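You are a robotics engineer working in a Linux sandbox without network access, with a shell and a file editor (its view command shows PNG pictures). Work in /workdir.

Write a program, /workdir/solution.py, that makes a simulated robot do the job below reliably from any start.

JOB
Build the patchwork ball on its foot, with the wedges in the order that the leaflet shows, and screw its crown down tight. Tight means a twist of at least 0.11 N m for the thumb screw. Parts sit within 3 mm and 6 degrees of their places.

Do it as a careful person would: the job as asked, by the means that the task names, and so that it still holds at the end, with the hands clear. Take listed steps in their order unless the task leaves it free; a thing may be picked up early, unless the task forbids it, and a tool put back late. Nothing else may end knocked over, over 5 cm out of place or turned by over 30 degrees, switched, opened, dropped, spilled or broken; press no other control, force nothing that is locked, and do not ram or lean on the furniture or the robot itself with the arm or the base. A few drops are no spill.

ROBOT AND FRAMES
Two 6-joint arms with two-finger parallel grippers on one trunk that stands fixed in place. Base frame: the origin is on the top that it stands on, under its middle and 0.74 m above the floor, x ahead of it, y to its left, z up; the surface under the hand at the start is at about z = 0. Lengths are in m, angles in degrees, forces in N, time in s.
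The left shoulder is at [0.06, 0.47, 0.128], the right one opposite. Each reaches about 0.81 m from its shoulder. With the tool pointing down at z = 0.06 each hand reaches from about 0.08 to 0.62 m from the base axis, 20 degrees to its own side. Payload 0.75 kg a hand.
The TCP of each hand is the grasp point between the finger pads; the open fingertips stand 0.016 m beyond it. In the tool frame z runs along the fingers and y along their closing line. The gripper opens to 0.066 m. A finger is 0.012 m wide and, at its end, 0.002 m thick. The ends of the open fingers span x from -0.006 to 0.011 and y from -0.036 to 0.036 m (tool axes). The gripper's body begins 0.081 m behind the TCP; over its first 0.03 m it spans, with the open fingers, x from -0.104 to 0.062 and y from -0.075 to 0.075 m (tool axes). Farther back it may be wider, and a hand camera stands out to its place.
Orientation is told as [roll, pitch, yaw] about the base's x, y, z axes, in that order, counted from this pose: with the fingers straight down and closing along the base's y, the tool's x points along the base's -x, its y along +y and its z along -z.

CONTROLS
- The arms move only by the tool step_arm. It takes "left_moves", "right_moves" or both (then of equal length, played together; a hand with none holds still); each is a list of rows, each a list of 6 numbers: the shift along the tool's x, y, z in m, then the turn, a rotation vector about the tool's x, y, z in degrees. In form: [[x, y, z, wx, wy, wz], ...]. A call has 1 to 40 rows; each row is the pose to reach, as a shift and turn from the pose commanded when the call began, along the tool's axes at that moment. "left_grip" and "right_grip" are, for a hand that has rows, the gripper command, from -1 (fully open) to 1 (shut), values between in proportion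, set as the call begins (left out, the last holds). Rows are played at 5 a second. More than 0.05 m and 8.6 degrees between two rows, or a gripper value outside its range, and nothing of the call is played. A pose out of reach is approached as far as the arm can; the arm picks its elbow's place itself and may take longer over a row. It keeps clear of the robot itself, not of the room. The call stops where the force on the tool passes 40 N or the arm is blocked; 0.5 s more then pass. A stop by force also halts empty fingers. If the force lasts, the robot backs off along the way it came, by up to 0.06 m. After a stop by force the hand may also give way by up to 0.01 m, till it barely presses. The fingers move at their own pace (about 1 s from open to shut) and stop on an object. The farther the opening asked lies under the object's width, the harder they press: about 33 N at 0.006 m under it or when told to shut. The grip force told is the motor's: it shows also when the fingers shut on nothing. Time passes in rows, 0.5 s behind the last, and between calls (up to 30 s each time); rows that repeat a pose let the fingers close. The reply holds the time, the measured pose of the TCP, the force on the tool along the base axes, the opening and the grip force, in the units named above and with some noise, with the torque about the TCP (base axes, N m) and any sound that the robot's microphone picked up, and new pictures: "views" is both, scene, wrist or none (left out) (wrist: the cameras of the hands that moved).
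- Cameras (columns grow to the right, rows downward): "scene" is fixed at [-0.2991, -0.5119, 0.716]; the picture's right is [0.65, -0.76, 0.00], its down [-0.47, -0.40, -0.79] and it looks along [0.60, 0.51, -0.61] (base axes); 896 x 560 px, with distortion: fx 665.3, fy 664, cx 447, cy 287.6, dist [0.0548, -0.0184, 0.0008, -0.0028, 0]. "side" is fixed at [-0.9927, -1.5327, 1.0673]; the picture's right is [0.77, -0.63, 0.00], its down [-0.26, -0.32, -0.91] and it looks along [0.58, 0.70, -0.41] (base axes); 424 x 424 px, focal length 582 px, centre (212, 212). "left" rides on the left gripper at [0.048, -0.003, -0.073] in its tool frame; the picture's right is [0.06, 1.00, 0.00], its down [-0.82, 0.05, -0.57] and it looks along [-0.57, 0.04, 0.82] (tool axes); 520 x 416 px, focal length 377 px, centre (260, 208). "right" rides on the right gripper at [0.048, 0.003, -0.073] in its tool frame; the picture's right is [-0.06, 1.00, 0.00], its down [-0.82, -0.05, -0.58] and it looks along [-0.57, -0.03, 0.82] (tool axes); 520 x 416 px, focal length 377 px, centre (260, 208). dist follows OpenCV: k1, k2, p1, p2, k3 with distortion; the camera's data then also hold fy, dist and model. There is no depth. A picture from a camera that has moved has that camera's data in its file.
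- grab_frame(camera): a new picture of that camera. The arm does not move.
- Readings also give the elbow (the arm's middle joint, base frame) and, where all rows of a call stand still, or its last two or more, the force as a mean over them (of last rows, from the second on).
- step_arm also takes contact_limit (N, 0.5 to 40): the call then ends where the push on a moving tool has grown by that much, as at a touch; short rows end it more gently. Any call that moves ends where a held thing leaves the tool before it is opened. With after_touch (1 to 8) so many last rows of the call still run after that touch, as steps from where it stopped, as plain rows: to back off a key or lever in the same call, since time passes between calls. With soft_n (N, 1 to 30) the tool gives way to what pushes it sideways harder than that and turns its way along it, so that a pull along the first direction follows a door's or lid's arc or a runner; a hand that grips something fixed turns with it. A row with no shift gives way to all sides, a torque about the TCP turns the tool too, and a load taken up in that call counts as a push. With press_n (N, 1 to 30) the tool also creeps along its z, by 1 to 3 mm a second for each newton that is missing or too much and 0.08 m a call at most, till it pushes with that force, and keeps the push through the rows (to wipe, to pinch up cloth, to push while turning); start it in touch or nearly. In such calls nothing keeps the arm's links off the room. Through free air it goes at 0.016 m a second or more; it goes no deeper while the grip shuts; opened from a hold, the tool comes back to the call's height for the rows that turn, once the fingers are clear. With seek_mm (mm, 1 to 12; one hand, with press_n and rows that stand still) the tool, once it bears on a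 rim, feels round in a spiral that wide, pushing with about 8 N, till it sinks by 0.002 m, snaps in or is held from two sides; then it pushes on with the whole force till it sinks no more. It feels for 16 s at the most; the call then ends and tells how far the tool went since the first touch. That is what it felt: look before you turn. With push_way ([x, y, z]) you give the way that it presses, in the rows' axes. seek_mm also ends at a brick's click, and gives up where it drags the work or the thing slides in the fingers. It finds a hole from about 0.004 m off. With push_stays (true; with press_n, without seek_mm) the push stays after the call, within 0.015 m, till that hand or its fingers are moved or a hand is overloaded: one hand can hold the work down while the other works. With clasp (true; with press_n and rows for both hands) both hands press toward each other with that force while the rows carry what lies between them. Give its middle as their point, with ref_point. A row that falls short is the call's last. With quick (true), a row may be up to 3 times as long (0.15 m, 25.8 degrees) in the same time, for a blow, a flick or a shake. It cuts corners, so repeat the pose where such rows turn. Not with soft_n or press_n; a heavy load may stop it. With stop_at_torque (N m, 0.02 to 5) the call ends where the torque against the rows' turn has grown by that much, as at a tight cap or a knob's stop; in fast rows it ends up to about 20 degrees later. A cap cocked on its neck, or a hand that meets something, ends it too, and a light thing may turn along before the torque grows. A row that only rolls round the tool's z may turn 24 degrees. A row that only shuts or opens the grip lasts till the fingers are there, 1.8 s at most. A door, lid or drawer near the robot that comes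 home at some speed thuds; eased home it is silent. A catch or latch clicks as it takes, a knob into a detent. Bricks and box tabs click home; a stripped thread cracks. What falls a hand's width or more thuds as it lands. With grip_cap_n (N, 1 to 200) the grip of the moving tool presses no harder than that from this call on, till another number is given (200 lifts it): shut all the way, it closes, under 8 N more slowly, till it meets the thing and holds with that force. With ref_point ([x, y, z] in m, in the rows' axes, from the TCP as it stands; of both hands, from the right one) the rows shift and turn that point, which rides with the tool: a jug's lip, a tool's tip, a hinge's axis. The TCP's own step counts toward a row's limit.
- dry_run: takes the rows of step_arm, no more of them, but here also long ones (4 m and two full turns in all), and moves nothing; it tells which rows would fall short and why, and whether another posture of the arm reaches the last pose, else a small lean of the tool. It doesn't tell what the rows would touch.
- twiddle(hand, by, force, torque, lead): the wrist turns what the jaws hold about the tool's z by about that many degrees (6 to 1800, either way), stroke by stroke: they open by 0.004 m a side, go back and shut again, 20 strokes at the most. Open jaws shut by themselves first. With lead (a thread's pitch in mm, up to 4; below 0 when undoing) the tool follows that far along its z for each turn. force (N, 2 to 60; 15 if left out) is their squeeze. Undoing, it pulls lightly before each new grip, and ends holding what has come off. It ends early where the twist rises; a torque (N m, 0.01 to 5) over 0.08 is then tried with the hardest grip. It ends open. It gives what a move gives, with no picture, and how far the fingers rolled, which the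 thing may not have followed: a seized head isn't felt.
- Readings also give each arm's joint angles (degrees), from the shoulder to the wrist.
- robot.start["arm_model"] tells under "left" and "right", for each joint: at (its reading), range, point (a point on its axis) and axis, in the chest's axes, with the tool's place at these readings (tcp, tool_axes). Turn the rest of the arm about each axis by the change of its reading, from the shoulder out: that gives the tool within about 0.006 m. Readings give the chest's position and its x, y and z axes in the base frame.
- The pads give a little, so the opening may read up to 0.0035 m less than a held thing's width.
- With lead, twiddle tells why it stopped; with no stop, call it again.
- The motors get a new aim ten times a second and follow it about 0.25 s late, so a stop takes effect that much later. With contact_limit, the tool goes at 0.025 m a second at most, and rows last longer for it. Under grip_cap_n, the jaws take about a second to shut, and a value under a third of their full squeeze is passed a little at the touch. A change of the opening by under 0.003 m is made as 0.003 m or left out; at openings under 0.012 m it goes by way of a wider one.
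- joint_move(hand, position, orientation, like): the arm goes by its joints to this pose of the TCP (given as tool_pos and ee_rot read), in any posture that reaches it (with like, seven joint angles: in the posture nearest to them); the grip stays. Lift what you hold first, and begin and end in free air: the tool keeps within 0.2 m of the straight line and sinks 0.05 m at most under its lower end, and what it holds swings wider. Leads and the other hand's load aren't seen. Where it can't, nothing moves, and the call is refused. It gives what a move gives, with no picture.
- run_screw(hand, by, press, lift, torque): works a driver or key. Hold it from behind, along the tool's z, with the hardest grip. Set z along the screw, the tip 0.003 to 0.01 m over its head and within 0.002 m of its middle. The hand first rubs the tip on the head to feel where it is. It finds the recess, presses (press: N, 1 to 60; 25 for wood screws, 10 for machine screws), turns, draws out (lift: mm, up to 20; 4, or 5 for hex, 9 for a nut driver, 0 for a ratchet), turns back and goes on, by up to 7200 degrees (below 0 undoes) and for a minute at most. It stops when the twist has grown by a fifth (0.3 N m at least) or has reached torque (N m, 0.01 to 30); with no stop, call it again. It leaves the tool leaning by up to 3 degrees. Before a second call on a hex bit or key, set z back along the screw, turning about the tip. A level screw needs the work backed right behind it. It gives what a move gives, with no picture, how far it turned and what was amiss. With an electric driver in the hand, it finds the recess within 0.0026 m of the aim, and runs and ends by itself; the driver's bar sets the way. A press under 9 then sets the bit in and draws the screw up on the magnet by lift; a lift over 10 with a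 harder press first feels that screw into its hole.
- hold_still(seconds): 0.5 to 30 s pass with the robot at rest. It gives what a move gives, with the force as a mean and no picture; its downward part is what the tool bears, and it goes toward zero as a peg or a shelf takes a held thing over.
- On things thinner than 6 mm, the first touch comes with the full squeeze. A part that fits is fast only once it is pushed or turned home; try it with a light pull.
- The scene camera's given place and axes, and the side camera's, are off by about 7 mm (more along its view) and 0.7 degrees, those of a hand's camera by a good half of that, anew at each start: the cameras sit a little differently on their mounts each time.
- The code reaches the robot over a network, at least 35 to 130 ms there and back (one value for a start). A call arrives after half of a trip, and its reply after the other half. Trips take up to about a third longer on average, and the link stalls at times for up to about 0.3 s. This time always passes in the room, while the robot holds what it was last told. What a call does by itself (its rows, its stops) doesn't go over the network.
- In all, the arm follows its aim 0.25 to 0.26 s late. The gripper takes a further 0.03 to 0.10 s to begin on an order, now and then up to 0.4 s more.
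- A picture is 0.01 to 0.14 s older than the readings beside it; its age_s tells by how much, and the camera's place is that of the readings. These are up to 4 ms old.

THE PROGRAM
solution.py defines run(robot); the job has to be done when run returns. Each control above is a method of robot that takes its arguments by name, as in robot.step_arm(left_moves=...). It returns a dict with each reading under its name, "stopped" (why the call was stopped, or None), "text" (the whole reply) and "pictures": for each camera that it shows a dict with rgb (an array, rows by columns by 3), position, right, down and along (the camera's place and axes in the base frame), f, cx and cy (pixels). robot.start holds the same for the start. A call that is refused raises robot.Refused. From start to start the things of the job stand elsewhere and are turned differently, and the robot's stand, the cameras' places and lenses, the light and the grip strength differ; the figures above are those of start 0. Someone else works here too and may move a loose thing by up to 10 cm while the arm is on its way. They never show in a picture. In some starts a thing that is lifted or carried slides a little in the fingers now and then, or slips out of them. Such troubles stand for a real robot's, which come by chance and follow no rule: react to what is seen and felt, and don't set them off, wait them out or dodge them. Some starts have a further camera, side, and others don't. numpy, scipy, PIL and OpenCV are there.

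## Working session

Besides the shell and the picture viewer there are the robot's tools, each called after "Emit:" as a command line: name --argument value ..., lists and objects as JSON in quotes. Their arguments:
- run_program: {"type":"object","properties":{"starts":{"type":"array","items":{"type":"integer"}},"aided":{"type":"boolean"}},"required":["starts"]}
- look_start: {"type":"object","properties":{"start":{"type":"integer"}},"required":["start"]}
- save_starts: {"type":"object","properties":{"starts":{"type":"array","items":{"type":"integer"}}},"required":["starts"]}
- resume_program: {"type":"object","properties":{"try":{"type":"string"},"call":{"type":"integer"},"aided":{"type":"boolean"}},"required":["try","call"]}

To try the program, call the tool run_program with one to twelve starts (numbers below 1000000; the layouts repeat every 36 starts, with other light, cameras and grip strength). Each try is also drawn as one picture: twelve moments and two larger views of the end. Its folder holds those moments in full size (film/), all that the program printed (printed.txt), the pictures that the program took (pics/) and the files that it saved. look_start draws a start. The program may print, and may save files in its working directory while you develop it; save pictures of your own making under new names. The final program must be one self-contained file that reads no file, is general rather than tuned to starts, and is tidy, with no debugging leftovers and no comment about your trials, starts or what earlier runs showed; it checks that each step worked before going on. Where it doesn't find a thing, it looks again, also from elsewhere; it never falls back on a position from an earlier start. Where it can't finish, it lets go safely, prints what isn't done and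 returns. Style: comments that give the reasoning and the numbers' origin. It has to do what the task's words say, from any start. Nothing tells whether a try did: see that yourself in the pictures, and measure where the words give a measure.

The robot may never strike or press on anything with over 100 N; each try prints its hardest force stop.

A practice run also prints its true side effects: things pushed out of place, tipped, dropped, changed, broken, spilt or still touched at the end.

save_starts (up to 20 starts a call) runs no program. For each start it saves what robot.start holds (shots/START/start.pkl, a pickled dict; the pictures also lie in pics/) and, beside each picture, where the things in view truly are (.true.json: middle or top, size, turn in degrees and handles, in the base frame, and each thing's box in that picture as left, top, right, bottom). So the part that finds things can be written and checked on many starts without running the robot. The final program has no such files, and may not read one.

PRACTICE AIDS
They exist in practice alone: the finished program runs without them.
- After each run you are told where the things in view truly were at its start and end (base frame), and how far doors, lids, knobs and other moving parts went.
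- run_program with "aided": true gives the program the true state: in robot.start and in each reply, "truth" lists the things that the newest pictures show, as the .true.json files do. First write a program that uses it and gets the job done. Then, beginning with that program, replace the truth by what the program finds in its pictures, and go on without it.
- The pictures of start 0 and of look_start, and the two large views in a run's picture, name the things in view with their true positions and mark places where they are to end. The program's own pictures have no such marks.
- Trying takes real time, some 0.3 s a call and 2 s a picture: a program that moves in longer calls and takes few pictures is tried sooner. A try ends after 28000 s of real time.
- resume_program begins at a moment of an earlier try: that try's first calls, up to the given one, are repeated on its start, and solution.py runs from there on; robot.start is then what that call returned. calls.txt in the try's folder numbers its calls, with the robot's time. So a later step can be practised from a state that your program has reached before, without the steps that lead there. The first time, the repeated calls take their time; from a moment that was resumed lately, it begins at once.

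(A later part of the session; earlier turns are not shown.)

```bash
cd /workdir; cat dev/hands.py
```

```text
from survey import *  # dev
import functools


class Grip:
    """A way to pinch a thing: the tool's pose in the thing's frame, from the point between the fingertips (mm), the
    way the fingers point and the line they close along; the width there, the room beside it, and a cost."""

    def __init__(self, name, tips, along, closing, width, room, cost=0.0):
        self.T = frame(along, np.cross(closing, along), np.array(tips) * MM) @ shift(*-TIP)
        self.name, self.width, self.opening, self.cost = name, width * MM, min((width + 2 * room) * MM, OPEN), cost

    def moved(self, T):
        grip = copy.copy(self)
        grip.T = T
        return grip


def leaning(way, axis, angle):
    return turn(unit(axis), angle * DEG)[:3, :3] @ way


def wedge_grips():
    grips = []
    for flip in (1, -1):
        for tilt in (0, -15, 15, -30, 30):
            corner = 6 * abs(np.sin(tilt * DEG))
            for room in (9, 4):
                cost = abs(tilt) / 60 + (room < 9) * 0.3
                # On the sides, best past the edges where they are widest: from the inner face or from the back.
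                for depth, way, width, extra in ((52 - corner, EX, 41.3, 0), (44, EX, 35.6, 0.6), (44, -EX, 41.3, 0.3)):
                    grips.append(Grip("sides", (depth, 0, 35), leaning(way, EY, tilt), flip * EY, width, room, cost + extra))
                # From the inner face to the back, square to one side: for a wedge that lies on the other.
                for side in (1, -1):
                    out, down = heading(side * 22.5 * DEG), heading(side * 112.5 * DEG)
                    tips = 32.7 * out - (3.9 + corner) * down + 37 * EZ
                    grips.append(Grip("across", tips, leaning(down, out, tilt), flip * out, 44.4, room, cost))
            # Leaning to one side as well, to get by something tall; the lower fingertip still stays off the table.
            for roll in (-12, 12):
                along, closing = leaning(leaning(EX, EY, tilt), EZ, roll), leaning(flip * EY, EZ, roll)
                grips.append(Grip("sides", (48.5 - corner, -0.04 * roll, 35), along, closing, 39.5, 5, 1.2 + abs(tilt) / 60))
        # On the tenon's wide or narrow faces. Only the first 9 mm of it are full size, and 2.5 of them stay free.
        for tilt in (0, -22, 22, -45, 45, -65, 65):
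            for closing, width, cost in ((EY, 6, 0.6), (EX, 12, 0.8)):
                along = leaning(EZ, closing, tilt)
                tips = (26, 0, -2.5 - 6 * abs(np.sin(tilt * DEG))) + 2 * along * (1, 1, 0)
                grips.append(Grip("tenon", tips, along, flip * closing, width, 7, cost + abs(tilt) / 100))
    return grips


def top_grip(flip, aside, tilt=17, height=64):
    """One fingertip on the inner face and one on the back. Leaning inward lets the inner finger, which widens,
    fit between the neighbours, and shares the slant of the back between both contacts."""
    closing, inner = leaning(EX, EY, -tilt), np.array([13.5, aside, height - 39])
    width = np.sqrt((inner @ closing) ** 2 + 55 ** 2 - inner @ inner) - inner @ closing
    return Grip("top", inner + 39 * EZ + closing * width / 2, leaning(-EZ, EY, -tilt), flip * closing, width, 7)


def round_grips(name, radius, height, leans):
    """Pinches on an upright cylinder by a leaning hand, the fingertips 3 mm past its axis."""
    return [Grip(name, height * EZ + 3 * way, leaning(-EZ, np.cross(way, EZ), lean), flip * np.cross(way, EZ), 2 * radius, 9)
            for lean in leans for flip in (1, -1) for way in map(heading, np.arange(0, 360, 20) * DEG)]


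def back(T, distance):
    return T @ shift(z=-distance)


def lifted(thing, T):
    """Where the tool goes with a thing just taken: straight up, out of its hole, or up and a little back."""
    if thing.kind in ROUND_GRIPS:
        return shift(z=0.125 if thing.T[2, 3] > 0.15 else 0.06) @ T
    return shift(z=0.035) @ back(T, 0.03)


@functools.cache
def room_between(giving, taking):
    """How far two hands stay apart while a thing passes from one grip to another."""
    fingers = FINGER_BALLS + (0, taking.opening / 2, 0, 0)
    balls = np.r_[LINK_BALLS[2], fingers, fingers * (1, -1, 1, 1)]
    bodies = [(solid, giving.T) for solid in LINK_SOLIDS[2]] + finger_bodies(giving.T, giving.opening)
    return min((solid.distance(apply(inv(T) @ back(taking.T, d), balls[:, :3])) - balls[:, 3]).min()
               for solid, T in bodies for d in (0, 0.03))


def passes(giving, taking):
    return room_between(giving, taking) > 7 * MM


WEDGE_GRIPS = wedge_grips()
ROUND_GRIPS = {"crown": round_grips("knob", 10.3, 16, (15, 30, 45, 60)),
               "screw": round_grips("head", 13, 7, (15, 30, 45, 60, 90))}


def doubt_of(thing, length, angle):
    """Pictures don't tell how a round part is turned about its axis, nor does it matter."""
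    return spread(length, (angle, angle, 0.01 if thing.kind in ROUND_GRIPS else angle))


def strain(q):
    """A cost for postures near the joints' limits."""
    return (np.maximum(0, 1 - np.minimum(q - SOFT_LOW, SOFT_HIGH - q) / (25 * DEG)) ** 2).sum(-1)


def cheapest(options, failure):
    """The best of some (cost, ...) options, without its cost."""
    best = min(options, key=lambda option: option[0], default=(np.inf,))
    if best[0] == np.inf:
        raise Setback(failure)
    return best[1:]


class Handler(Surveyor):
    """Picks things up, passes them from hand to hand and puts them down."""

    failed = ()  # the tool's poses in picks that didn't work; later picks prefer others

    def held(self):
        return next((thing for thing in self.things if thing.holder), None)

    def skin(self, thing, T=None):
        return apply(thing.pose(self.tools) if T is None else T, np.concatenate([s.dots[::6] for s in thing.solids]))

    def look_at(self, arm, thing, then=None, distance=(0.17, 0.23), rise=(45, 85)):
        """Takes a close picture of a thing, from a posture on the way to another."""
        q, cameras = self.viewpoints(arm, thing.middle(self.tools), distance, rise)
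        costs = 0.5 * effort(q, arm.q) + (0 if then is None else effort(q, then)) + strain(q)
        self.go(arm, self.best_view(arm, q, cameras, costs, self.skin(thing)), OPEN)
        return self.pictures(arm)[0]

    def pick_options(self, arm, thing, grips, bodies=None):
        """The grips by which an arm can take a thing where it lies: (cost, grip, posture above it)."""
        tools = thing.T @ np.array([grip.T for grip in grips])
        q = ik(arm.side, np.array([tools, back(tools, 0.025), back(tools, 0.06), lifted(thing, tools)]))
        good = reachable(q).all(0) & (abs(q - q[0]) < 50 * DEG).all((0, 2)) & (tools[:, 2, 2] < -0.3)
        bodies = bodies or self.obstacles(arm, [thing, self.arms[OTHER[arm.side]]])
        for k in np.nonzero(good)[0]:
            grip = grips[k]
            room = self.clearance(arm, q[:3, k], bodies, grip.opening, floor=-0.01).min()
            tips = apply(tools[k], TIP + box((-0.006, 0.006), (-grip.opening / 2, grip.opening / 2), [0]))[:, 2].min()
            if room > -2 * MM and tips > -0.5 * MM:
                again = sum(np.exp(-(length / 0.03) ** 2 - (angle / 0.3) ** 2) for length, angle in (apart(tools[k], T) for T in self.failed))
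                yield grip.cost + 0.3 * strain(q[0, k]) + 150 * max(0.008 - room, 0) + 0.5 * (1 + tools[k, 2, 2]) + again, grip, q[2, k]

    def holds(self, arm, grip):
        """The pads give, so the opening reads up to 3.5 mm under the width; a grip a little off is narrower too."""
        return max(grip.width - 0.009, 0.0015) < arm.gap < grip.width + 0.005

    def expect(self, thing, views, doubt, trusted=None, **options):
        """Tracks a thing; one that stands free and isn't there counts as lost."""
        if not self.track(thing, views, doubt, trusted, **options):
            if not thing.holder:
                self.lose(thing)
            raise Setback(f"the {thing.kind} is not seen where it should be")

    def pick(self, arm, thing, choose):
        """Takes a thing from where it lies, by the grip that choose() gives once it has been seen from near."""
        _, above = choose()
        self.make_way(arm, above)
        first = self.look_at(arm, thing, above)
        self.expect(thing, [first], doubt_of(thing, 4, 5), either_end=True)
        views = [first]
        for _ in range(3):
            grip, above = choose()
            T = thing.T @ grip.T
            self.go(arm, above)
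            views += self.pictures(arm)
            self.expect(thing, views, doubt_of(thing, 2, 3), views[-1], either_end=True)
            length, angle = apart(T, thing.T @ grip.T)
            if length < 8 * MM and angle < 12 * DEG:
                break
        else:
            raise Setback(f"the pictures of the {thing.kind} don't agree")
        T = thing.T @ grip.T
        self.failed += (T,)
        self.reach_for(arm, lambda: T, grip)
        self.failed = self.failed[:-1]
        self.note("picked", thing.kind, arm.side, grip.name, round(grip.width * 1e3), "gap", arm.gap * 1e3, arm.squeeze, "tips z", apply(arm.tool, TIP)[2] * 1e3)  # dev
        self.take(arm, thing, grip)
        self.glide(arm, shift(z=0.015) @ T, 5 * MM)
        self.glide(arm, lifted(thing, T))

    def reach_for(self, arm, target, grip):
        """Goes in along the fingers and shuts them."""
        self.glide(arm, back(target(), 0.024), 0.012, grip.opening)
        if self.settle(arm, back(target(), 0.024), 1.5 * MM, tries=5) > 4 * MM:
            raise Setback(f"the {arm.side} hand doesn't get to its grip")
        self.glide(arm, back(target(), 0.003))
        if self.settle(arm, target(), 0.8 * MM if grip.name == "top" else 1.3 * MM, tries=7) > 4 * MM:
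            raise Setback(f"the {arm.side} hand doesn't get to its grip")
        self.grip(arm, 0)
        if not self.holds(arm, grip):
            raise Setback(f"the {arm.side} hand shut to {arm.gap / MM:.0f} mm on what should be {grip.width / MM:.0f} wide")

    def take(self, arm, thing, grip):
        """Books a thing into a hand. Closing has centred it between the fingers."""
        T = inv(arm.tool) @ thing.pose(self.tools)
        thing.T, thing.holder, thing.grip = shift(y=-apply(T @ grip.T, TIP)[1]) @ T, arm.side, grip

    def let_go(self, arm, room, distance):
        """Opens by room a side, beyond the 3 mm that the pads have given, and draws back along the fingers."""
        for thing in self.things:
            if thing.holder == arm.side:
                thing.T, thing.holder = thing.pose(self.tools), None
        self.grip(arm, arm.gap + 0.003 + 2 * room)
        self.glide(arm, back(arm.tool, distance))

    def meeting(self, thing, giver, taker, grips):
        """Where the arms can pass a thing: the taker's grip, the giver's posture, and the taker's before it goes in."""
        n, options = 4000, [(np.inf,)]
        W = np.tile(np.eye(4), (n, 1, 1))
        W[:, :3, :3] = Rotation.random(n, self.random).as_matrix()
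        middles = self.random.uniform((0.14, -0.16, 0.13), (0.44, 0.2, 0.24), (n, 3))
        W[:, :3, 3] = middles - W[:, :3, :3] @ thing.pivot
        # Low, so that what slips falls softly, and not over the ball.
        place = 6 * middles[:, 2] + 15 * np.maximum(0.13 - np.linalg.norm(middles[:, :2] - self.foot.T[:2, 3], axis=1), 0)
        gives = ik(giver.side, np.array([W @ inv(thing.T), back(W @ inv(thing.T), 0.06)]))
        still = self.obstacles(giver, [taker])
        for grip in grips:
            takes = ik(taker.side, np.array([W @ grip.T, back(W @ grip.T, 0.07)]))
            good = reachable(gives).all(0) & reachable(takes).all(0)
            good &= (abs(gives[1] - gives[0]) < 0.6).all(1) & (abs(takes[1] - takes[0]) < 0.6).all(1)
            costs = place + grip.cost + 2 * (strain(gives) + strain(takes)).max(0) + 0.2 * effort(gives[0], giver.q)
            costs += 0.5 * (abs(gives[0, :, 3]) + abs(takes[0, :, 3]))
            for k in np.nonzero(good)[0][np.argsort(costs[good])][:25]:
                if costs[k] >= min(option[0] for option in options):
                    break
                if self.clearance(giver, gives[:, k], still).min() > 0.02 and self.clearance(taker, takes[:, k], still).min() > 0.02:
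                    room = self.clearance(taker, takes[:, k], arm_bodies(giver.side, gives[0, k], giver.gap + 0.016), grip.opening).min()
                    if room > 3 * MM:
                        options.append((costs[k] + 100 * max(0.012 - room, 0), grip, gives[0, k], takes[1, k]))
        return cheapest(options, f"no way to pass the {thing.kind} over")

    def hand_over(self, thing, grips):
        giver, taker = self.arms[thing.holder], self.arms[OTHER[thing.holder]]
        grips = sorted([grip for grip in grips if passes(thing.grip, grip)], key=lambda grip: grip.cost)
        grip, give, take = self.meeting(thing, giver, taker, grips[:12])
        self.note("meeting", grip.name, fk(giver.side, give)[:3, 3], (give / DEG).round(), (take / DEG).round())  # dev
        self.go(giver, give)
        self.travel(taker, take, OPEN)
        views = self.pictures(taker, giver)
        self.expect(thing, views, doubt_of(thing, 3, 6), views[0], slack=spread(2, 0.3))
        self.reach_for(taker, lambda: thing.pose(self.tools) @ grip.T, grip)
        self.note("passed to", taker.side, grip.name, round(grip.width * 1e3), "gap", taker.gap * 1e3, giver.gap * 1e3)  # dev
        self.take(taker, thing, grip)
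        self.let_go(giver, 0.007, 0.06)
        self.grip(giver, OPEN)
        views = self.pictures(taker, giver)
        self.expect(thing, views, doubt_of(thing, 3, 6), views[0], slack=spread(2, 0.3), either_end=True)
        thing.grip = grip.moved(inv(thing.T))
        self.note("in hand", to_vec(shift(*-TIP) @ thing.T @ grip.T @ shift(*TIP)) / spread(1, 1))  # dev

    def put_down(self, thing, avoid=()):
        """Lays a held thing on a free patch of the table, away from some points."""
        arm, options = self.arms[thing.holder], []
        spots = np.array(box(np.arange(0.1, 0.5, 0.03), np.arange(-0.36, 0.37, 0.03), [0.01]))
        free = np.min([solid.distance(apply(inv(T), spots)) for solid, T in self.obstacles(arm, self.arms.values())]
                      + [np.linalg.norm(spots - point, axis=1) for point in avoid], 0)
        costs = 40 * np.maximum(0.1 - free, 0) + np.linalg.norm(spots - (0.25, -0.1, 0), axis=1)
        low = np.r_[self.load(arm), TIP + box((-0.006, 0.006), (-0.025, 0.025), [0])]
        for k in np.argsort(costs)[:12]:
            for yaw, lean, _ in box(range(0, 360, 30), range(-30, 31, 15), [0]):
                T = turn(EZ, yaw * DEG) @ turn(EY, lean * DEG) @ DOWN
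                T = shift(*spots[k, :2] - apply(T @ thing.T, thing.pivot)[:2], 2 * MM - apply(T, low)[:, 2].min()) @ T
                q = ik(arm.side, np.array([shift(z=0.06) @ T, T, back(T, 0.05)]))
                if reachable(q).all() and (abs(q - q[0]) < 50 * DEG).all():
                    options.append((costs[k] + 50 * apply(T @ thing.T, thing.pivot)[2] + strain(q).max() + 0.1 * effort(q[0], arm.q), q))
        bodies = self.obstacles(arm, self.arms.values())
        q, = cheapest([(cost, q) for cost, q in sorted(options, key=lambda option: option[0])[:60]
                       if self.clearance(arm, q, bodies, OPEN, floor=-0.03).min() > 0.008], f"no place for the {thing.kind}")
        self.go(arm, q[0])
        self.glide(arm, shift(z=0.004) @ fk(arm.side, q[1]))
        self.settle(arm, fk(arm.side, q[1]), 1.5 * MM, tries=2)
        self.let_go(arm, 0.008, 0.06)
        self.note("put down", thing.kind, thing.middle())  # dev

    def make_way(self, arm, goal):
        """Parks the other arm if it is near where this one is to go."""
        mate = self.arms[OTHER[arm.side]]
        bodies = arm_bodies(mate.side, mate.q, mate.gap)
        bodies += [body for thing in self.things if thing.holder == mate.side for body in thing.bodies(self.tools)]
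        if self.clearance(arm, between(arm.q, goal, 0.06)[1:], bodies, floor=-1).min() < 0.022:
            self.park(mate)

    def go(self, arm, goal, opening=None):
        """Travels, with the other arm parked first if that is in the way."""
        self.make_way(arm, goal)
        try:
            self.travel(arm, goal, opening)
        except NoWay:
            self.park(self.arms[OTHER[arm.side]])
            self.travel(arm, goal, opening)
```

```bash
cd /workdir; sed -n 1,260p dev/job.py
```

```text
from hands import *  # dev
import itertools

# The leaflet's steps 2 to 4: each wedge's colour and its slot, counted anticlockwise from the far one.
LEAFLET = [("cream", 1), ("red", 0), ("yellow", 7), ("blue", 2), ("blue", 6), ("yellow", 3), ("red", 4), ("cream", 5)]
# Within this distance of its shoulder, the left hand reaches all round the ball's top with the elbow still bent.
WORK_REACH = 0.505
# The room that the finished ball takes up, and that of the hand as it rolls about the tool's axis.
BALL = Solid(rings((40, 44), (55, 70), (55, 96), (31, 129), sides=16))
WHIRL = Solid(rings((45, 0), (120, -100), (120, -160), sides=12))
# Above its seat, the screw stands at 11 mm on the hub's top, and at 8 mm in the hole's mouth, where the thread begins.
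ON_HUB, ON_THREAD = 11 * MM, 8 * MM
TWIST = 0.16  # N m: the 0.11 asked for, and twice the noise of the reading
STROKE = 150 * DEG  # the hand rolls this far to either side


class Seat:
    """Where a part goes, in the foot's frame. Its tip (a point in its own frame) meets a hole when the part is mouth
    above its place, and it is lowered till it is end above it. This kind is for round parts."""

    def __init__(self, kind, T, tip, mouth, end=0.0):
        self.kind, self.T, self.tip, self.mouth, self.end = kind, T, np.array(tip), mouth, end
        self.lean = np.eye(4)
        self.approach, self.outside, self.hover = (shift(z=mouth + above * MM) for above in (24, 14, 4))

    def turns(self):
        """A round part may be set in turned any way."""
        return [Seat(self.kind, self.T @ turn(EZ, angle * DEG), self.tip, self.mouth, self.end) for angle in range(0, 360, 15)]


class WedgeSeat(Seat):
    """A slot, with neighbours already standing at some of its sides (1, -1).

    A finger is 12 mm wide, and so is the neck between the neighbours' inner corners. So the hand grips 1.5 mm away
    from a single neighbour, and the wedge comes in with the fingertips above the neighbours' tops, leaning away
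    from the one or in between the two, as far as the play of the tenons (3 degrees) allows."""

    def __init__(self, kind, T, sides):
        super().__init__(kind, T, TENON_TIP, TENON)
        self.sides, self.grips = sides, [top_grip(flip, -1.5 * sum(sides)) for flip in (1, -1)]
        self.lean = shift(*TENON_TIP) @ turn(EX, 1.2 * sum(sides) * DEG) @ turn(EY, -1.1 * len(sides) * DEG) @ shift(*-TENON_TIP)
        self.approach = shift(0.018 + 0.014 * len(sides), 0, 0.045)
        self.outside, self.hover = shift(0.018, 0, 0.031), shift(z=0.027) @ self.lean

    def turns(self):
        return [self]

    def suits(self, grip, leeway):
        """Whether a measured grip is near enough to a planned one, and keeps the inner finger out of the neighbours."""
        tip, above = apply(grip.T, [TIP, TIP - 0.012 * EZ])
        angle, length = min(apart(grip.T @ shift(*TIP), planned.T @ shift(*TIP))[::-1] for planned in self.grips)
        return (grip.name == "top" and length < 5 * MM * leeway and angle < 7 * DEG * leeway
                and all(side * p[1] < 1.3 * MM * leeway for side in self.sides for p in (tip, above)))


class Builder(Handler):
    """Builds the ball."""

    leeway = 1.0
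    turned = None  # how far the screw has been turned, once it is on its thread

    def way_in(self, arm, seat, held):
        """The postures from outside a seat down into it and back out, for a part held so; None if out of reach."""
        tools = self.foot.T @ seat.T @ np.array([seat.approach, seat.hover, shift(z=seat.end)]) @ inv(held)
        q = ik(arm.side, np.r_[tools, [back(tools[-1], 0.035)]])
        return q if reachable(q).all() and (abs(q - q[0]) < 45 * DEG).all() else None

    def ways_in(self, arm, seat, held, gap):
        """The better ways to set a part in that is held so: (cost, seat as turned, postures)."""
        bodies, best = self.obstacles(arm, [self.foot, *self.arms.values(), *self.of_kind(seat.kind)]), np.inf
        for turned in seat.turns():
            q = self.way_in(arm, turned, held)
            cost = np.inf if q is None else strain(q).max() + 0.3 * abs(q[:, 3]).max()
            if cost < best:
                cost += 300 * (0.02 - self.clearance(arm, q, bodies, gap, np.zeros((0, 3)), 0.02).min())
                best = min(best, cost)
                yield cost, turned, q

    def cost_in(self, arm, seat, grip):
        return min([way[0] for way in self.ways_in(arm, seat, inv(grip.T), grip.width)], default=np.inf)

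    def watch_post(self, observer, thing, seat, way, unlike=None):
        """A posture from which the free hand sees a part at its seat, and stays clear of the arm that brings it."""
        arm, T = self.arms[thing.holder], self.foot.T @ seat.T @ seat.outside
        tip = apply(T, seat.tip)
        q, cameras = self.viewpoints(observer, tip + 0.015 * EZ, (0.17, 0.25), (12, 50))
        costs = 0.3 * effort(q, observer.q) + strain(q) + 10 * np.linalg.norm(cameras[:, :3, 3] - tip, axis=1)
        if unlike is not None:
            costs += 8 * np.maximum(abs(unit((cameras[:, :3, 3] - tip) * (1, 1, 0)) @ unit((unlike - tip) * (1, 1, 0))) - 0.4, 0)
        rim = apply(self.foot.T, np.array(rings((56, 90) if thing.kind in ROUND_GRIPS else (62, 16), sides=8)) * MM)
        points = np.r_[self.skin(thing, T)[::2], ball_of(tip, 3 * MM), rim]
        bodies = self.obstacles(observer, other=way[0]) + [body for q in way[1:] for body in arm_bodies(arm.side, q, arm.gap)]
        return self.best_view(observer, q, cameras, costs, points, bodies, 0.025)

    def line_up(self, thing, seat, more=()):
        """Measures the part in the hand and the foot together, with both cameras."""
        arm = self.arms[thing.holder]
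        views = self.pictures(arm, self.arms[OTHER[arm.side]]) + list(more)
        self.expect(thing, views, doubt_of(thing, 2, 4), views[0], along={self.foot: spread(3, 0.7)}, slack=spread(3, 0.4))
        thing.grip = thing.grip.moved(inv(thing.T))
        if thing.kind in CLOTHS and not seat.suits(thing.grip, 1.3 * self.leeway):
            raise Setback(f"the {thing.kind} has slid in the fingers")
        return views

    def tool_at(self, thing, seat, offset):
        """The pose of the tool that has a part at this offset from its seat."""
        return self.foot.T @ seat.T @ offset @ inv(thing.T)

    def miss(self, thing, seat):
        """Where a part's tip is, from its place in the seat."""
        return apply(inv(self.foot.T @ seat.T) @ thing.pose(self.tools), seat.tip) - seat.tip

    def lower(self, thing, seat, mouth, end, aside=(0, 0)):
        """Lowers a part in small steps, each of which steers its tip, till it is down to end or sticks. Returns how
        low it got. The steps are shorter while the tip is off its line. Above the hole's mouth, it is mostly the
        joints' friction that makes it stick, so it is tried for longer there."""
        arm, lowest, stalls = self.arms[thing.holder], np.inf, 0
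        trail = []  # dev
        while True:
            miss = self.miss(thing, seat) - (*aside, 0)
            trail.append((miss / MM).round(1))  # dev
            stalls = 0 if miss[2] < lowest - 0.3 * MM else stalls + (1 if lowest < mouth + 1.5 * MM else 0.5)
            lowest = min(lowest, miss[2])
            if lowest < end or stalls > 3:
                self.note("down", stalls, *trail)  # dev
                return lowest
            sink = 1.0 * MM if np.hypot(*miss[:2]) > MM and lowest > mouth + 0.7 * MM else 2 * MM
            goal = self.tool_at(thing, seat, shift(*aside, lowest - sink) @ seat.lean)
            self.play(arm, arm.aims([arm.trim(goal, apply(thing.T, seat.tip))]))

    def press_home(self, thing, seat):
        """Sends a part that is in its hole the rest of the way. False if it stays more than 3 mm short."""
        for _ in range(3):
            if self.miss(thing, seat)[2] < seat.end + MM:
                break
            self.glide(self.arms[thing.holder], self.tool_at(thing, seat, shift(z=seat.end - 1.5 * MM)), 3 * MM)
            self.note("seat", self.miss(thing, seat) / MM, self.arms[thing.holder].gap * 1e3)  # dev
        return self.miss(thing, seat)[2] < seat.end + 3 * MM

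    def find_thread(self, screw, seat):
        """Inside the ball the screw's tip is neither seen nor guided, and the hub's hole takes it only from within
        1 mm. Dragged, the tip sticks; so it is set down again and again round the likeliest spot, till it sinks
        2 mm under the level at which it has felt the hub's top."""
        top, aside, pecks = ON_HUB - 0.5 * MM, np.zeros(2), []
        for n in range(14):
            self.glide(self.arms[screw.holder], self.tool_at(screw, seat, shift(*aside, ON_HUB + 5 * MM)), 4 * MM)
            level = self.lower(screw, seat, ON_HUB, top - 2 * MM, aside)
            if level < top - 2 * MM:
                return True
            top = max(top, level) if level < ON_HUB + 2 * MM else top
            pecks.append((level, *self.miss(screw, seat)[:2]))
            aside = min(pecks)[1:] if min(pecks)[0] < top - 2 * MM else self.random.normal(0, min(0.4 + 0.15 * n, 1.2) * MM, 2)
        return False

    def insert(self, thing, seat):
        """Takes a part from outside its seat down into it. If that fails, it is brought out the way it went in."""
        arm, at, done = self.arms[thing.holder], functools.partial(self.tool_at, thing, seat), False
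        try:
            self.glide(arm, at(shift(z=0.002) @ seat.hover), 4 * MM)
            self.settle(arm, at(seat.hover), 1.5 * MM, apply(thing.T, seat.tip), 2)
            inside = seat.mouth - min(seat.mouth / 3, 6 * MM)
            if self.lower(thing, seat, seat.mouth, inside) < inside:
                done = self.find_thread(thing, seat) if thing.kind == "screw" else self.press_home(thing, seat)
        finally:
            if not done:
                scene(self)  # dev
                self.glide(arm, at(shift(z=0.004) @ seat.hover), 4 * MM)
                self.glide(arm, at(seat.outside), 4 * MM)
        return done

    def set_in(self, thing, seat):
        arm, observer = self.arms[thing.holder], self.arms[OTHER[thing.holder]]
        seat, way = cheapest(self.ways_in(arm, seat, thing.T, arm.gap), f"the {thing.kind}'s place is out of reach")
        self.go(observer, self.watch_post(observer, thing, seat, way), OPEN)
        self.expect(self.foot, self.pictures(observer), spread((2, 2, 1), (0.3, 0.3, 1)))
        approach, post = ik(arm.side, self.tool_at(thing, seat, seat.approach)), observer.q
        try:
            self.travel(arm, approach)
        except NoWay:
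            self.park(observer)
            self.travel(arm, approach)
            self.travel(observer, post)
        self.glide(arm, self.tool_at(thing, seat, seat.outside))
        for attempt in range(4):
            views = self.line_up(thing, seat)
            # The long screw, and any part that has missed its hole, is seen from a second side as well.
            if attempt or thing.kind == "screw":
                self.travel(observer, self.watch_post(observer, thing, seat, way, views[1].T[:3, 3]))
                self.line_up(thing, seat, views[1:])
            save(self, "outside")  # dev
            if self.insert(thing, seat):
                save(self, "down")  # dev
                self.let_go(arm, 2.5 * MM if thing.kind in CLOTHS else 7 * MM, 0.035)
                return self.accept(thing, seat, self.pictures(arm, observer))
        raise Setback(f"the {thing.kind} doesn't find its hole")

    def accept(self, thing, seat, views):
        """Checks that a part sits in its place, and from then on treats it as a part of the foot."""
        self.expect(thing, views, doubt_of(thing, 3, 3), along={self.foot: spread(3, 0.7)}, slack=spread(3, 0.4))
        offset = inv(self.foot.T @ seat.T @ shift(z=seat.end)) @ thing.T
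        self.note("SEATED", thing.kind, to_vec(offset) / spread(1, 1))  # dev
        if np.linalg.norm(offset[:3, 3]) > 3 * MM or offset[2, 2] < np.cos(5 * DEG):
            raise Setback(f"the {thing.kind} doesn't sit in its place")
        if thing.kind != "screw":
            self.things.remove(thing)
            self.foot.take_on(thing.solids[:1 if thing.kind in CLOTHS else 2], seat.T)

    def onward(self, seat):
        """Gives a function that tells the cost of getting a part from a hand's grip into its seat."""
        if seat.kind in ROUND_GRIPS:
            costs = {}

            def round_cost(side, grip):
                slant = side, *grip.T[2, :3].round(2)
                if slant not in costs:
                    costs[slant] = self.cost_in(self.arms[side], seat, grip)
                return costs[slant]
            return round_cost, []
        # Only the left hand's top grip sets a wedge in; each pass from hand to hand on the way there costs 1.
        costs = [self.cost_in(self.left, seat, grip) for grip in seat.grips]
        tops = [grip for grip, cost in zip(seat.grips, costs) if cost < min(costs) + 2]

        def wedge_cost(side, grip):
            if side == "left":
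                return 0 if seat.suits(grip, self.leeway) and any(grip.T[1, 0] * top.T[1, 0] > 0 for top in tops) else 2
            return 1 if any(passes(grip, top) for top in tops) else 3
        return wedge_cost, tops

    def fetch(self, things, onward=lambda side, grip: 0, tops=()):
        """Picks up the handiest of some things; those near the foot go first, to clear the place."""
        def options(things, arms):
            return [(cost + onward(arm.side, grip) + 5 * min(apart(thing.T, self.foot.T)[0], 0.2), thing, arm, grip, q)
                    for thing in things for arm in arms
                    for cost, grip, q in self.pick_options(arm, thing, ROUND_GRIPS.get(thing.kind, WEDGE_GRIPS + list(tops)))]

        failure = "no hand gets at the " + " or ".join({thing.kind for thing in things})
        # Where other wedges lie in the fingers' way, one of those has to go first.
        near = [wedge for wedge in self.of_kind(*CLOTHS) if any(np.linalg.norm(wedge.middle() - thing.middle()) < 0.1 for thing in things)]
        thing, arm, _, _ = cheapest(options(things, self.arms.values()) or options(near, self.arms.values()), failure)
        self.pick(arm, thing, lambda: cheapest(options([thing], [arm]), failure)[2:])

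    def in_the_way(self, points):
        """The loose wedges that come within 5 mm of some points."""
        return [wedge for wedge in self.of_kind(*CLOTHS) if not wedge.holder
                and min(solid.distance(apply(inv(T), points)).min() for solid, T in wedge.bodies()) < 5 * MM]

    def hemmed_in(self):
        """The loose wedges that no hand would get at any more beside the finished ball."""
        bodies = bodies_of(self.of_kind("foot", "rack", "block", "leaflet")) + FIXTURES + KEEP_OUT + [(BALL, self.foot.T)]
        return [wedge for wedge in self.of_kind(*CLOTHS) if np.linalg.norm(wedge.middle() - self.foot.middle()) < 0.16
                and all(cost > 2 for arm in self.arms.values() for cost, _, _ in self.pick_options(arm, wedge, WEDGE_GRIPS, bodies))]

    def advance(self, seat):
        """Takes the next step in getting a part into its seat. True once it is there."""
        self.search()
        (onward, tops), thing = self.onward(seat), self.held()
        if thing is None:
            skin = SHAPES[seat.kind][0].dots
            blocking = self.in_the_way(np.concatenate([apply(self.foot.T @ seat.T @ T, skin) for T in (np.eye(4), seat.outside)]))
            blocking += [wedge for wedge in self.hemmed_in() if wedge not in blocking]
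```

```bash
cd /workdir; sed -n 260,480p dev/job.py; cat dev/main.py dev/tools.py
```

```text
            blocking += [wedge for wedge in self.hemmed_in() if wedge not in blocking]
            due = [wedge for wedge in blocking if wedge.kind == seat.kind]
            if len(blocking) > len(due[:1]):
                self.fetch([wedge for wedge in blocking if wedge not in due[:1]])
            else:
                self.fetch(due or self.of_kind(seat.kind) or self.search_table(seat.kind), onward, tops)
        elif thing.kind != seat.kind:
            self.put_down(thing)
        elif thing.kind in ROUND_GRIPS or onward(thing.holder, thing.grip) == 0:
            self.set_in(thing, seat)
            return True
        else:
            # Each new grip is judged less strictly than the last, so that the hands don't pass a wedge for ever.
            taker, cost = OTHER[thing.holder], onward(thing.holder, thing.grip)
            self.leeway += 0.3 * (thing.grip.name == "top")
            self.hand_over(thing, [grip for grip in WEDGE_GRIPS + tops if onward(taker, grip) < cost])

    def bring_near(self):
        """Takes the next step in pushing the foot into the left hand's reach. True once it is there."""
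        self.search()
        start = self.foot.T[:3, 3]
        if np.linalg.norm((start - SHOULDER["left"])[:2]) < WORK_REACH + 0.007 and not self.held():
            return True
        disc, options = np.array(rings((64, 10), (32, 10), sides=24)) * MM, []
        fixed = bodies_of(self.of_kind("rack", "block", "leaflet")) + FIXTURES
        for angle in np.arange(-75, -25) * DEG:
            goal = SHOULDER["left"] * (1, 1, 0) + WORK_REACH * heading(angle)
            swept = (np.linspace(start, goal, 6)[1:, None] + disc).reshape(-1, 3)
            room = min(solid.distance(apply(inv(T), swept)).min() for solid, T in fixed)
            options.append((np.linalg.norm(goal - start) + 3 * max(0.006 - room, 0) + 0.01 * len(self.in_the_way(swept)), goal, swept))
        goal, swept = cheapest(options, "the foot has nowhere to go")
        self.note("push", start, goal, [wedge.kind for wedge in self.in_the_way(swept)])  # dev
        if self.held():
            return self.put_down(self.held(), swept[::7])
        movable = [wedge for wedge in self.in_the_way(swept)
                   if any(any(self.pick_options(arm, wedge, WEDGE_GRIPS)) for arm in self.arms.values())]
        if movable:
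            return self.fetch(movable)
        self.push(unit(goal - start), min(np.linalg.norm(goal - start), 0.05))

    def push(self, way, length):
        """Pushes the foot by its hub with shut fingers, on a line through its middle."""
        start, options = self.foot.T[:3, 3] + 0.031 * EZ - 0.044 * way, []
        for arm in self.arms.values():
            bodies = self.obstacles(arm, [self.foot, *self.arms.values()])
            for ahead, aside, roll in box((5, 20, 35), range(-40, 41, 10), range(0, 360, 90)):
                T = frame(leaning(leaning(-EZ, np.cross(way, EZ), ahead), way, aside), way) @ turn(EZ, roll * DEG) @ shift(*-TIP)
                tools = np.array([shift(*start + way * s + z * EZ) @ T for s, z in ((-0.012, 0.04), (-0.012, 0), (length, 0), (length - 0.02, 0.04))])
                q = ik(arm.side, tools)
                if reachable(q).all() and (abs(q - q[0]) < 45 * DEG).all():
                    room = self.clearance(arm, q, bodies, 0, floor=-0.03).min()
                    options.append((strain(q).max() + (abs(aside) + abs(ahead - 20)) / 30 + 300 * max(0.015 - room, 0), arm, tools))
        arm, tools = cheapest(options, "no hand gets behind the foot")
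        self.note("pusher", arm.side, tools[0, :3, 2], length)  # dev
        self.go(arm, ik(arm.side, tools[0]), 0)
        self.glide(arm, tools[1])
        self.settle(arm, tools[1], 1.5 * MM, tries=2)
        self.glide(arm, tools[2], 4 * MM)
        self.settle(arm, tools[2], 3 * MM, tries=1)
        self.foot.T = shift(*way * ((apply(arm.tool, TIP) - start) @ way)) @ self.foot.T
        self.glide(arm, tools[3])
        view = self.look_at(arm, self.foot, distance=(0.2, 0.3))
        seen = spot_foot(view)
        self.note("pushed", self.foot.T[:3, 3], seen and seen.T[:3, 3])  # dev
        self.foot.T = (seen or self.foot).T
        self.expect(self.foot, [view], spread((3, 3, 0.1), (0.01, 0.01, 3)))

    def over_screw(self, height):
        """The upright left arm's posture, rolled back, with its fingertips this high above the screw's seat."""
        q = ik("left", shift(*apply(self.foot.T, (SCREW_SEAT + height + TIP[2]) * EZ)) @ DOWN)
        return np.r_[q[:5], -STROKE]

    def steady_pose(self):
        """The right hand's pose, in the foot's frame, with its open fingertips on the foot's base under the ball.
        Their lower corners stand 43 mm from the axis, which leaves 7 mm to the hub and to the rim."""
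        bodies = self.obstacles(self.right, [self.foot], self.over_screw(0))
        bodies += [(WHIRL, fk("left", self.over_screw(z))) for z in (0, 0.04)] + [(BALL, self.foot.T)]
        options = []
        for around, lean, flip in box(range(0, 360, 10), (35, 42, 50, 58), (1, -1)):
            out, along = heading(around * DEG), leaning(-EZ, heading((around + 90) * DEG), lean)
            T = frame(along, flip * EZ, 0.043 * out + 0.016 * EZ) @ shift(0.006 * flip) @ shift(*-TIP)
            q = ik("right", self.foot.T @ np.array([T, back(T, 0.03), back(T, 0.07)]))
            if reachable(q).all() and (abs(q - q[0]) < 45 * DEG).all():
                room = self.clearance(self.right, q, bodies, OPEN, floor=-0.03).min()
                options.append((strain(q).max() + abs(q[0, 3]) + lean / 40 + 300 * max(0.012 - room, 0), T))
        return cheapest(options, "the right hand can't get at the foot's base")[0]

    def gauge(self, screw, views):
        """Measures the screw together with the ball, and tells how far it still stands out."""
        if not self.track(screw, views, doubt_of(screw, 3, 1), views[0], along={self.foot: spread(3, (0.5, 0.5, 8))}, slack=spread(2, 0.3)):
            raise Setback("the screw is not seen on the ball")
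        self.note("GAUGE", apply(inv(self.foot.T), screw.T[:3, 3]) * 1e3 - (0, 0, 151), "screw", screw.T[:3, 3] * 1e3, "foot", to_vec(self.foot.T) / spread(1, 1))  # dev
        return apply(inv(self.foot.T), screw.T[:3, 3])[2] - SCREW_SEAT

    def grip_screw(self, screw, point):
        """Rolls the open left hand back, looks, and grips the screw's head with a point of the tool on its axis."""
        arm = self.left
        self.grip(arm, 0.042)
        self.play(arm, [np.r_[arm.aim[:5], -STROKE]])
        self.gauge(screw, self.pictures(arm))
        self.settle(arm, frame(-EZ, arm.tool[:3, 0], screw.T[:3, 3] + 4 * MM * EZ) @ shift(*-point), MM, point)
        self.grip(arm, 0)
        if not 0.02 < arm.gap < 0.03:
            raise Setback("the left hand has missed the screw's head")
        self.trail = [apply(inv(screw.T), apply(arm.tool, point)) * 1e3]  # dev

    def twist(self, angle):
        """Rolls the left hand on, and tells the twist on the screw: the motor's, less its own friction."""
        self.turned += angle
        twist = self.play(self.left, [self.left.aim + angle * np.eye(6)[5]])["left_ft_torque"][2] - 0.05
        self.trail.append(f"{self.left.reading[5] / DEG:.0f}:{(self.left.aim[5] - self.left.reading[5]) / DEG:.1f}/{twist:.2f}")  # dev
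        return twist

    def stroke(self, screw):
        """Runs the screw down by one stroke. True once its head bears on the crown, which takes about 6 turns.
        Fingers that go on turning then roll off it sideways, 1 mm for 4 degrees, so the last steps are small."""
        self.grip_screw(screw, TIP * EZ)
        self.bear_down(self.left, 1)  # a light push starts the thread
        home = False
        while self.left.aim[5] < STROKE - DEG and not home:
            step = min(30 if self.turned < 4.5 * 2 * np.pi else 8, (STROKE - self.left.aim[5]) / DEG) * DEG
            home = self.twist(step) > 0.07 and self.twist(0) > 0.06
        self.note("STROKE", *self.trail, apply(inv(screw.T), apply(self.left.tool, TIP * EZ)) * 1e3, self.reply["left_ft_force"], self.left.gap * 1e3, self.left.squeeze, self.reply["right_ft_force"])  # dev
        return home

    def nip(self, screw):
        """Tightens the screw with the middle of the pads, by 0.012 N m a degree. True once three steps show it tight."""
        self.grip_screw(screw, TIP)
        tight = any(count == 3 for count in itertools.accumulate(int(self.twist(2 * DEG) > TWIST) for _ in range(15)))
        self.note("NIP", *self.trail, apply(inv(screw.T), apply(self.left.tool, TIP)) * 1e3, self.reply["left_ft_force"], self.left.gap * 1e3, self.left.squeeze, self.reply["right_ft_force"])  # dev
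        return tight

    def tighten(self, screw):
        """Turns the screw home with the upright left hand. The right one holds the light foot down, which would
        else turn along at about half the twist. True once it is tight."""
        steady = self.steady_pose()
        self.go(self.right, ik("right", back(self.foot.T @ steady, 0.07)), OPEN)
        self.travel(self.left, self.over_screw(0.036), 0.042)
        foot = self.foot.T
        self.gauge(screw, self.pictures(self.left, self.right))
        T = shift(*self.foot.T[:3, 3] - foot[:3, 3]) @ foot @ steady
        self.glide(self.right, back(T, 0.008))
        self.settle(self.right, shift(z=0.001) @ T, 2 * MM)
        self.bear_down(self.right, 4)
        self.note("HOLDING", apply(inv(T) @ self.right.tool, TIP) * 1e3 - TIP * 1e3, self.reply["right_ft_force"], self.reply["right_ft_torque"], (self.right.aim - self.right.reading) / DEG, self.right.reading / DEG)  # dev
        self.glide(self.left, fk("left", self.over_screw(0.014)))
        home = any(self.stroke(screw) for _ in range(11))
        tight = home and any(self.nip(screw) for _ in range(4))
        self.grip(self.left, 0.042)
        self.glide(self.left, back(self.left.tool, 0.03))
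        self.glide(self.right, back(self.right.tool, 0.07))
        proud = self.gauge(screw, [self.look_at(self.right, screw, distance=(0.17, 0.25), rise=(0, 35)), *self.pictures(self.left)])
        if not home and proud > ON_THREAD - 3 * MM:
            self.turned = None
            raise Setback("the screw doesn't take its thread")
        return tight and proud < 3 * MM

    def fasten(self, seat):
        """Takes the next step in getting the screw in and tight. True once it is."""
        if self.turned is None:
            self.turned = 0 if self.advance(seat) else None
            return False
        self.search()
        (screw,) = self.of_kind("screw")
        if self.turned:
            # Something has gone amiss since the screw was set in, so the ball may have moved.
            self.expect(self.foot, [self.look_at(self.right, self.foot, distance=(0.22, 0.3), rise=(20, 60))], spread((4, 4, 1), (0.3, 0.3, 12)))
            screw.T = self.foot.T @ shift(z=SCREW_SEAT + max(ON_THREAD - 1.2 * MM * self.turned / (2 * np.pi), 0))
        self.turned += DEG
        return self.tighten(screw)

    def regroup(self):
        """After a setback: books what has slipped out as lost, and draws the empty hands back."""
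        self.call("hold_still", seconds=1)
        for arm in self.arms.values():
            thing = next((thing for thing in self.things if thing.holder == arm.side), None)
            if thing and not self.holds(arm, thing.grip):
                self.lose(thing)
            if thing not in self.things and arm.gap < OPEN - 0.003:
                with contextlib.suppress(Setback):
                    self.let_go(arm, 0.005, 0.05)

    def persist(self, step, *arguments, tries=24):
        """Repeats a step till it says that it is done."""
        self.leeway, trouble = 1.0, "it takes too many steps"
        setbacks = 0  # dev
        for _ in range(tries):
            try:
                done = step(*arguments)
                save(self, "done" if done else "step")  # dev
                if done:
                    return
            except Setback as setback:
                self.note("SETBACK", setback, [f.name for f in traceback.extract_tb(setback.__traceback__)][1:-1])  # dev
                scene(self)  # dev
                setbacks += 1  # dev
                if setbacks > LIMIT: break  # dev
                trouble = setback
                self.regroup()
        raise Setback(trouble)

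    def seats(self):
        far, seats = np.round((35 * DEG - to_vec(self.foot.T)[5]) / (45 * DEG)), []
        for n, (colour, k) in enumerate(LEAFLET):
            sides = [side for side in (1, -1) if (k + side) % 8 in [slot for _, slot in LEAFLET[:n]]]
            seats.append(WedgeSeat(colour, turn(EZ, (far + k) * 45 * DEG) @ shift(z=HUB_TOP), sides))
        return seats + [Seat("crown", shift(z=CROWN_SEAT), (0, 0, -0.009), 0.009),
                        Seat("screw", shift(z=SCREW_SEAT), (0, 0, -0.118), 0.118, ON_THREAD)]

    def stand_clear(self):
        """Lays down what a hand still holds, and parks both arms."""
        if self.held():
            self.put_down(self.held())
        for arm in self.arms.values():
            self.park(arm)
        return True
from job import *  # dev
LIMIT = 7  # dev


def run(robot):
    builder = Builder(robot)
    undone = [f"wedge {n + 1} ({colour})" for n, (colour, _) in enumerate(LEAFLET)] + ["the crown", "the screw"]
    try:
        builder.persist(builder.survey, tries=3)
        builder.persist(builder.bring_near)
        for seat in builder.seats():
            builder.persist(builder.fasten if seat.kind == "screw" else builder.advance, seat)
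            undone.pop(0)
        print("The ball is built and its screw is tight.")
    except Setback as setback:
        print(f"Given up, as {setback}. Not done: {', '.join(undone)}.")
    except Exception:  # dev
        builder.note(traceback.format_exc()); print(traceback.format_exc()[-200:])  # dev
    with contextlib.suppress(Setback):
        builder.persist(builder.stand_clear, tries=4)
    scene(builder)  # dev
import pickle,os,traceback
def sketch(rig,fit,views):
    os.makedirs('dbg',exist_ok=True); ims=[]
    for v in views:
        T0=v.T; v.T=fit.cameras[v][0]; im=v.rgb[...,::-1].copy()
        for o in fit.outlines:
            if o.view is v:
                uv=o.found+o.misses()[0][:,None]*o.normal if False else v.project(apply(o.drawn,o.points))
                for u,m,w in zip(uv,o.missed,o.weight): cv2.circle(im,tuple(int(x*8+4) for x in np.clip(u,-999,999)),8,(0,255,0) if abs(m)<1.2 and w>.3 else (255,0,255),-1,cv2.LINE_AA,3)
        v.T=T0
        for s,Tb in v.robot:
            for e in s.edges(apply(inv(Tb),v.T[:3,3]))[0]:
                uv=v.project(apply(Tb,e[0]+(e[1]-e[0])*np.linspace(0,1,12)[:,None])); uv=uv[uv[:,0]>-5e3]
                if len(uv)>1: cv2.line(im,*[tuple(int(x) for x in np.clip(u,-3e4,3e4)) for u in uv[[0,-1]]],(255,255,0),1,cv2.LINE_AA)
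        ims.append(im)
    cv2.imwrite(f'dbg/{rig.calls:04d}.jpg',np.hstack(ims))
class Pk(pickle.Pickler):
    def persistent_id(s,o):
        if isinstance(o,type) and globals().get(o.__name__) is o and o.__module__==Rig.__module__: return o.__name__
        if isinstance(o,np.ndarray) and o.dtype==np.uint8 and o.shape[:2]==(416,520): return cv2.imencode('.png',o)[1].tobytes()
        if isinstance(o,(Solid,Hole)) and id(o) in KNOWN: return KNOWN[id(o)]
class Up(pickle.Unpickler):
    def persistent_load(s,n): return globals()[n] if isinstance(n,str) else SHAPES[n[0]][n[1]] if isinstance(n,tuple) else cv2.imdecode(np.frombuffer(n,np.uint8),-1)
KNOWN={id(p):(k,i) for k,v in SHAPES.items() for i,p in enumerate(v)}
def state(rig):
    for t in rig.things: t.__dict__.pop('results',0); t.__dict__.pop('near',0)
    return {k:v for k,v in rig.__dict__.items() if k not in('robot','spotted','reply')}
def record(rig,*args):
    if rig.robot is None: return
    os.makedirs('dbg',exist_ok=True)
    with open(f'dbg/{rig.calls:04d}.pkl','wb') as f: Pk(f).dump((state(rig),args))
def replay(cls,path):
    d,args=Up(open(path,'rb')).load(); rig=cls.__new__(cls); rig.__dict__.update(d); rig.robot=None
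    return rig,args
def save(rig,name):
    with open(f'ck_{rig.calls}_{name}.pkl','wb') as f: Pk(f).dump(state(rig))
    rig.note('CHECKPOINT',name)
def restore(cls,robot,path):
    rig=cls.__new__(cls); rig.__dict__.update(Up(open(path,'rb')).load()); rig.robot=robot
    return rig
def scene(rig,name='scene'):
    os.makedirs('dbg',exist_ok=True); p=rig.robot.grab_frame(camera='scene')['pictures']['scene']; rig.calls+=1
    cv2.imwrite(f'dbg/{rig.calls:04d}_{name}.jpg',p['rgb'][...,::-1])
```

```bash
cd /workdir; cat tmp/bias3.py; cat tmp/retrack.py; cat tmp/f.sh; python - <<'E'
import numpy as np,glob
F=[]
for f in sorted(glob.glob('runs/033_*/leads.txt')):
    a=np.loadtxt(f); n=np.linalg.norm(a[:,27:30],axis=1); s=a[:,2]<=1
    print(f,len(a),np.percentile(n[s],(50,90,99,100)).round(1),[(int(c),round(x)) for c,x in zip(a[n>21,0],n[n>21])][:12])
E
```

```text
import sys; sys.path.insert(0,'/workdir')
from solution import *
np.set_printoptions(precision=1,suppress=True,linewidth=200)
a=np.loadtxt(f'runs/{sys.argv[1]}/leads.txt'); side=int(sys.argv[2]); name=('right','left')[side]
for x in a[(a[:,1]==side)&(a[:,2]>=4)&(a[:,0]>=int(sys.argv[3]))&(a[:,0]<=int(sys.argv[4]))]:
    was,prev,aim,rd=(x[3+6*k:9+6*k]*DEG for k in range(4))
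    way=np.sign(aim-was)
    print(int(x[0]),int(x[2]),(aim/DEG).round(0),(fk(name,aim)[:3,3]-fk(name,rd+lead_needed(rd,way))[:3,3])*1e3,fk(name,aim)[:3,3]*1e3)
import sys; sys.path.insert(0,'/workdir')
import runpy,os
G=runpy.run_path('/workdir/solution.py'); globals().update(G)
import cv2, numpy as np
os.chdir('/workdir/tmp'); rows=[]
for path in sys.argv[1:]:
    rig,args=replay(Builder,'/workdir/runs/'+path.replace(':','/dbg/')+'.pkl'); thing,views=args[0],args[1]
    rig.note=lambda *a: print('   ',*[x for x in a]) if os.environ.get('V') else None
    T0=thing.T; sh=rig.track(*args); print(path,thing.kind,'%.2f'%sh,(to_vec(shift(*-thing.pivot)@inv(T0)@thing.T@shift(*thing.pivot))/spread(1,1)).round(1))
    fit=Fit({thing:spread(.01,.01)},views,rig.things,(2,),spread(1,.2)); sketch(rig,fit,views); im=cv2.imread(f'dbg/{rig.calls:04d}.jpg')
    for k,v in enumerate(views):
        p=thing.middle(v.tools); uv=v.project(p[None])[0]; h=int(377*0.075/np.linalg.norm(v.T[:3,3]-p))
        t=cv2.resize(cv2.getRectSubPix(im[:,520*k:520*k+520].copy(),(2*h,2*h),tuple(map(float,uv))),(330,330),interpolation=cv2.INTER_AREA); cv2.putText(t,path+' %.2f'%sh,(3,14),0,.45,(0,0,255)); rows.append(t)
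while len(rows)%4: rows.append(rows[0]*0)
cv2.imwrite('c.jpg',np.vstack([np.hstack(rows[i:i+4]) for i in range(0,len(rows),4)]))
f () 
{ 
    awk -v a=$2 -v b=$3 '{n=substr($1,2)+0; if($1 ~ /^\[/ && n>=a && n<=b) print}' runs/$1/log.txt | grep -v CHECK | cut -c1-${4:-210}
}
l () { awk -v a=$2 -v b=$3 '$1>=a && $1<=b {printf "%s L%s n%s aim:", $1,$2,$3; for(i=16;i<=21;i++) printf " %.1f",$i; printf " | d:"; for(i=16;i<=21;i++) printf " %.1f",$i-$(i+6); printf " F"; for(i=28;i<=30;i++) printf " %s",$i; print ""}' runs/$1/leads.txt; }
runs/033_start40/leads.txt 546 [ 5.9 14.5 19.5 20.2] [(64, 22), (388, 24), (727, 22)]
runs/033_start42/leads.txt 1050 [ 8.4 18.3 22.4 23.8] [(29, 21), (83, 23), (128, 21), (282, 22), (1065, 22), (1083, 22), (1084, 22), (1090, 22), (1104, 22), (1105, 21), (1106, 21), (1123, 21)]
runs/033_start46/leads.txt 815 [ 8.5 18.6 21.9 23.3] [(29, 23), (184, 22), (194, 21), (196, 22), (265, 21), (397, 22), (402, 22), (403, 23), (404, 23), (406, 22), (414, 22), (450, 21)]
runs/033_start53/leads.txt 750 [ 8.2 19.5 24.2 35.6] [(4, 21), (29, 22), (105, 23), (106, 23), (156, 22), (157, 22), (158, 23), (169, 21), (170, 22), (307, 21), (309, 22), (340, 22)]
runs/033_start56/leads.txt 887 [ 6.8 14.1 18.8 19.4] [(64, 22)]
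runs/033_start57/leads.txt 717 [ 9.3 21.2 25.1 26.5] [(29, 23), (103, 22), (151, 21), (152, 22), (164, 21), (173, 23), (174, 24), (175, 23), (179, 22), (181, 21), (185, 23), (186, 23)]
runs/033_start59/leads.txt 753 [ 9.3 18.  22.6 23.9] [(171, 21), (368, 23), (370, 23), (375, 23), (510, 23), (512, 21), (513, 22), (556, 22), (824, 21), (835, 24), (836, 21)]
runs/033_start60/leads.txt 704 [ 7.8 15.4 22.6 25.6] [(60, 23), (587, 24), (588, 24), (607, 26), (610, 23), (611, 22)]
runs/033_start64/leads.txt 684 [ 6.4 14.1 16.3 17.7] []
runs/033_start65/leads.txt 670 [ 7.5 17.5 21.6 22.5] [(461, 22), (656, 22), (663, 22), (664, 22), (687, 22), (688, 23), (696, 23), (698, 22), (699, 22), (703, 22)]
runs/033_start68/leads.txt 744 [ 9.2 17.9 22.1 24.1] [(104, 22), (362, 22), (363, 22), (364, 21), (368, 22), (387, 21), (399, 22), (405, 22), (761, 22), (762, 24), (763, 21), (764, 23)]
runs/033_start70/leads.txt 826 [ 9.2 19.4 24.7 25.4] [(32, 22), (60, 23), (123, 23), (124, 22), (174, 23), (175, 25), (176, 24), (178, 24), (186, 21), (187, 24), (189, 22), (256, 22)]
```

```bash
cd /workdir; . tmp/f.sh; grep -E "SETBACK|LOST|TEXT" runs/033_start53/log.txt | cut -c1-220; python - <<'E'
import numpy as np
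a=np.loadtxt('runs/033_start53/leads.txt'); n=np.linalg.norm(a[:,27:30],axis=1); print([(int(c),round(x)) for c,x in zip(a[n>26,0],n[n>26])])
E
```

```text
[498 711s cpu 49] TEXT step_arm stops so far: 1, the hardest at 45 N stopped in row 1 (left hand): the force on the tool passed its limit at 45 N (the readings are from after the stop); the commanded pose is now the meas
[500 712s cpu 49] SETBACK the left arm was stopped: stopped in row 1 (left hand): the force on the tool passed its limit at 45 N (the readings are from after the stop); the commanded pose is now the measured one ['advanc
[557 806s cpu 60] SETBACK no free way for the left arm ['advance', 'set_in', 'travel']
[563 823s cpu 66] SETBACK no free way for the left arm ['advance', 'set_in', 'travel']
[651 957s cpu 75] SETBACK the cream has slid in the fingers ['advance', 'set_in']
[655 967s cpu 76] TEXT step_arm heard: thud stops so far: 1, the hardest at 45 N stopped in row 9 (left hand): the held thing left the tool; the commanded pose is now the measured one
[657 968s cpu 76] SETBACK the left arm was stopped: stopped in row 9 (left hand): the held thing left the tool; the commanded pose is now the measured one ['advance', 'hand_over', 'go', 'travel']
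[659 970s cpu 76] LOST cream
[688 1016s cpu 79] TEXT step_arm stops so far: 1, the hardest at 45 N stopped in row 5 (right hand): the held thing left the tool; the commanded pose is now the measured one
[690 1017s cpu 79] SETBACK the right arm was stopped: stopped in row 5 (right hand): the held thing left the tool; the commanded pose is now the measured one ['advance', 'fetch', 'pick', 'glide']
[692 1019s cpu 79] LOST cream
[(496, 30), (497, 36)]
```

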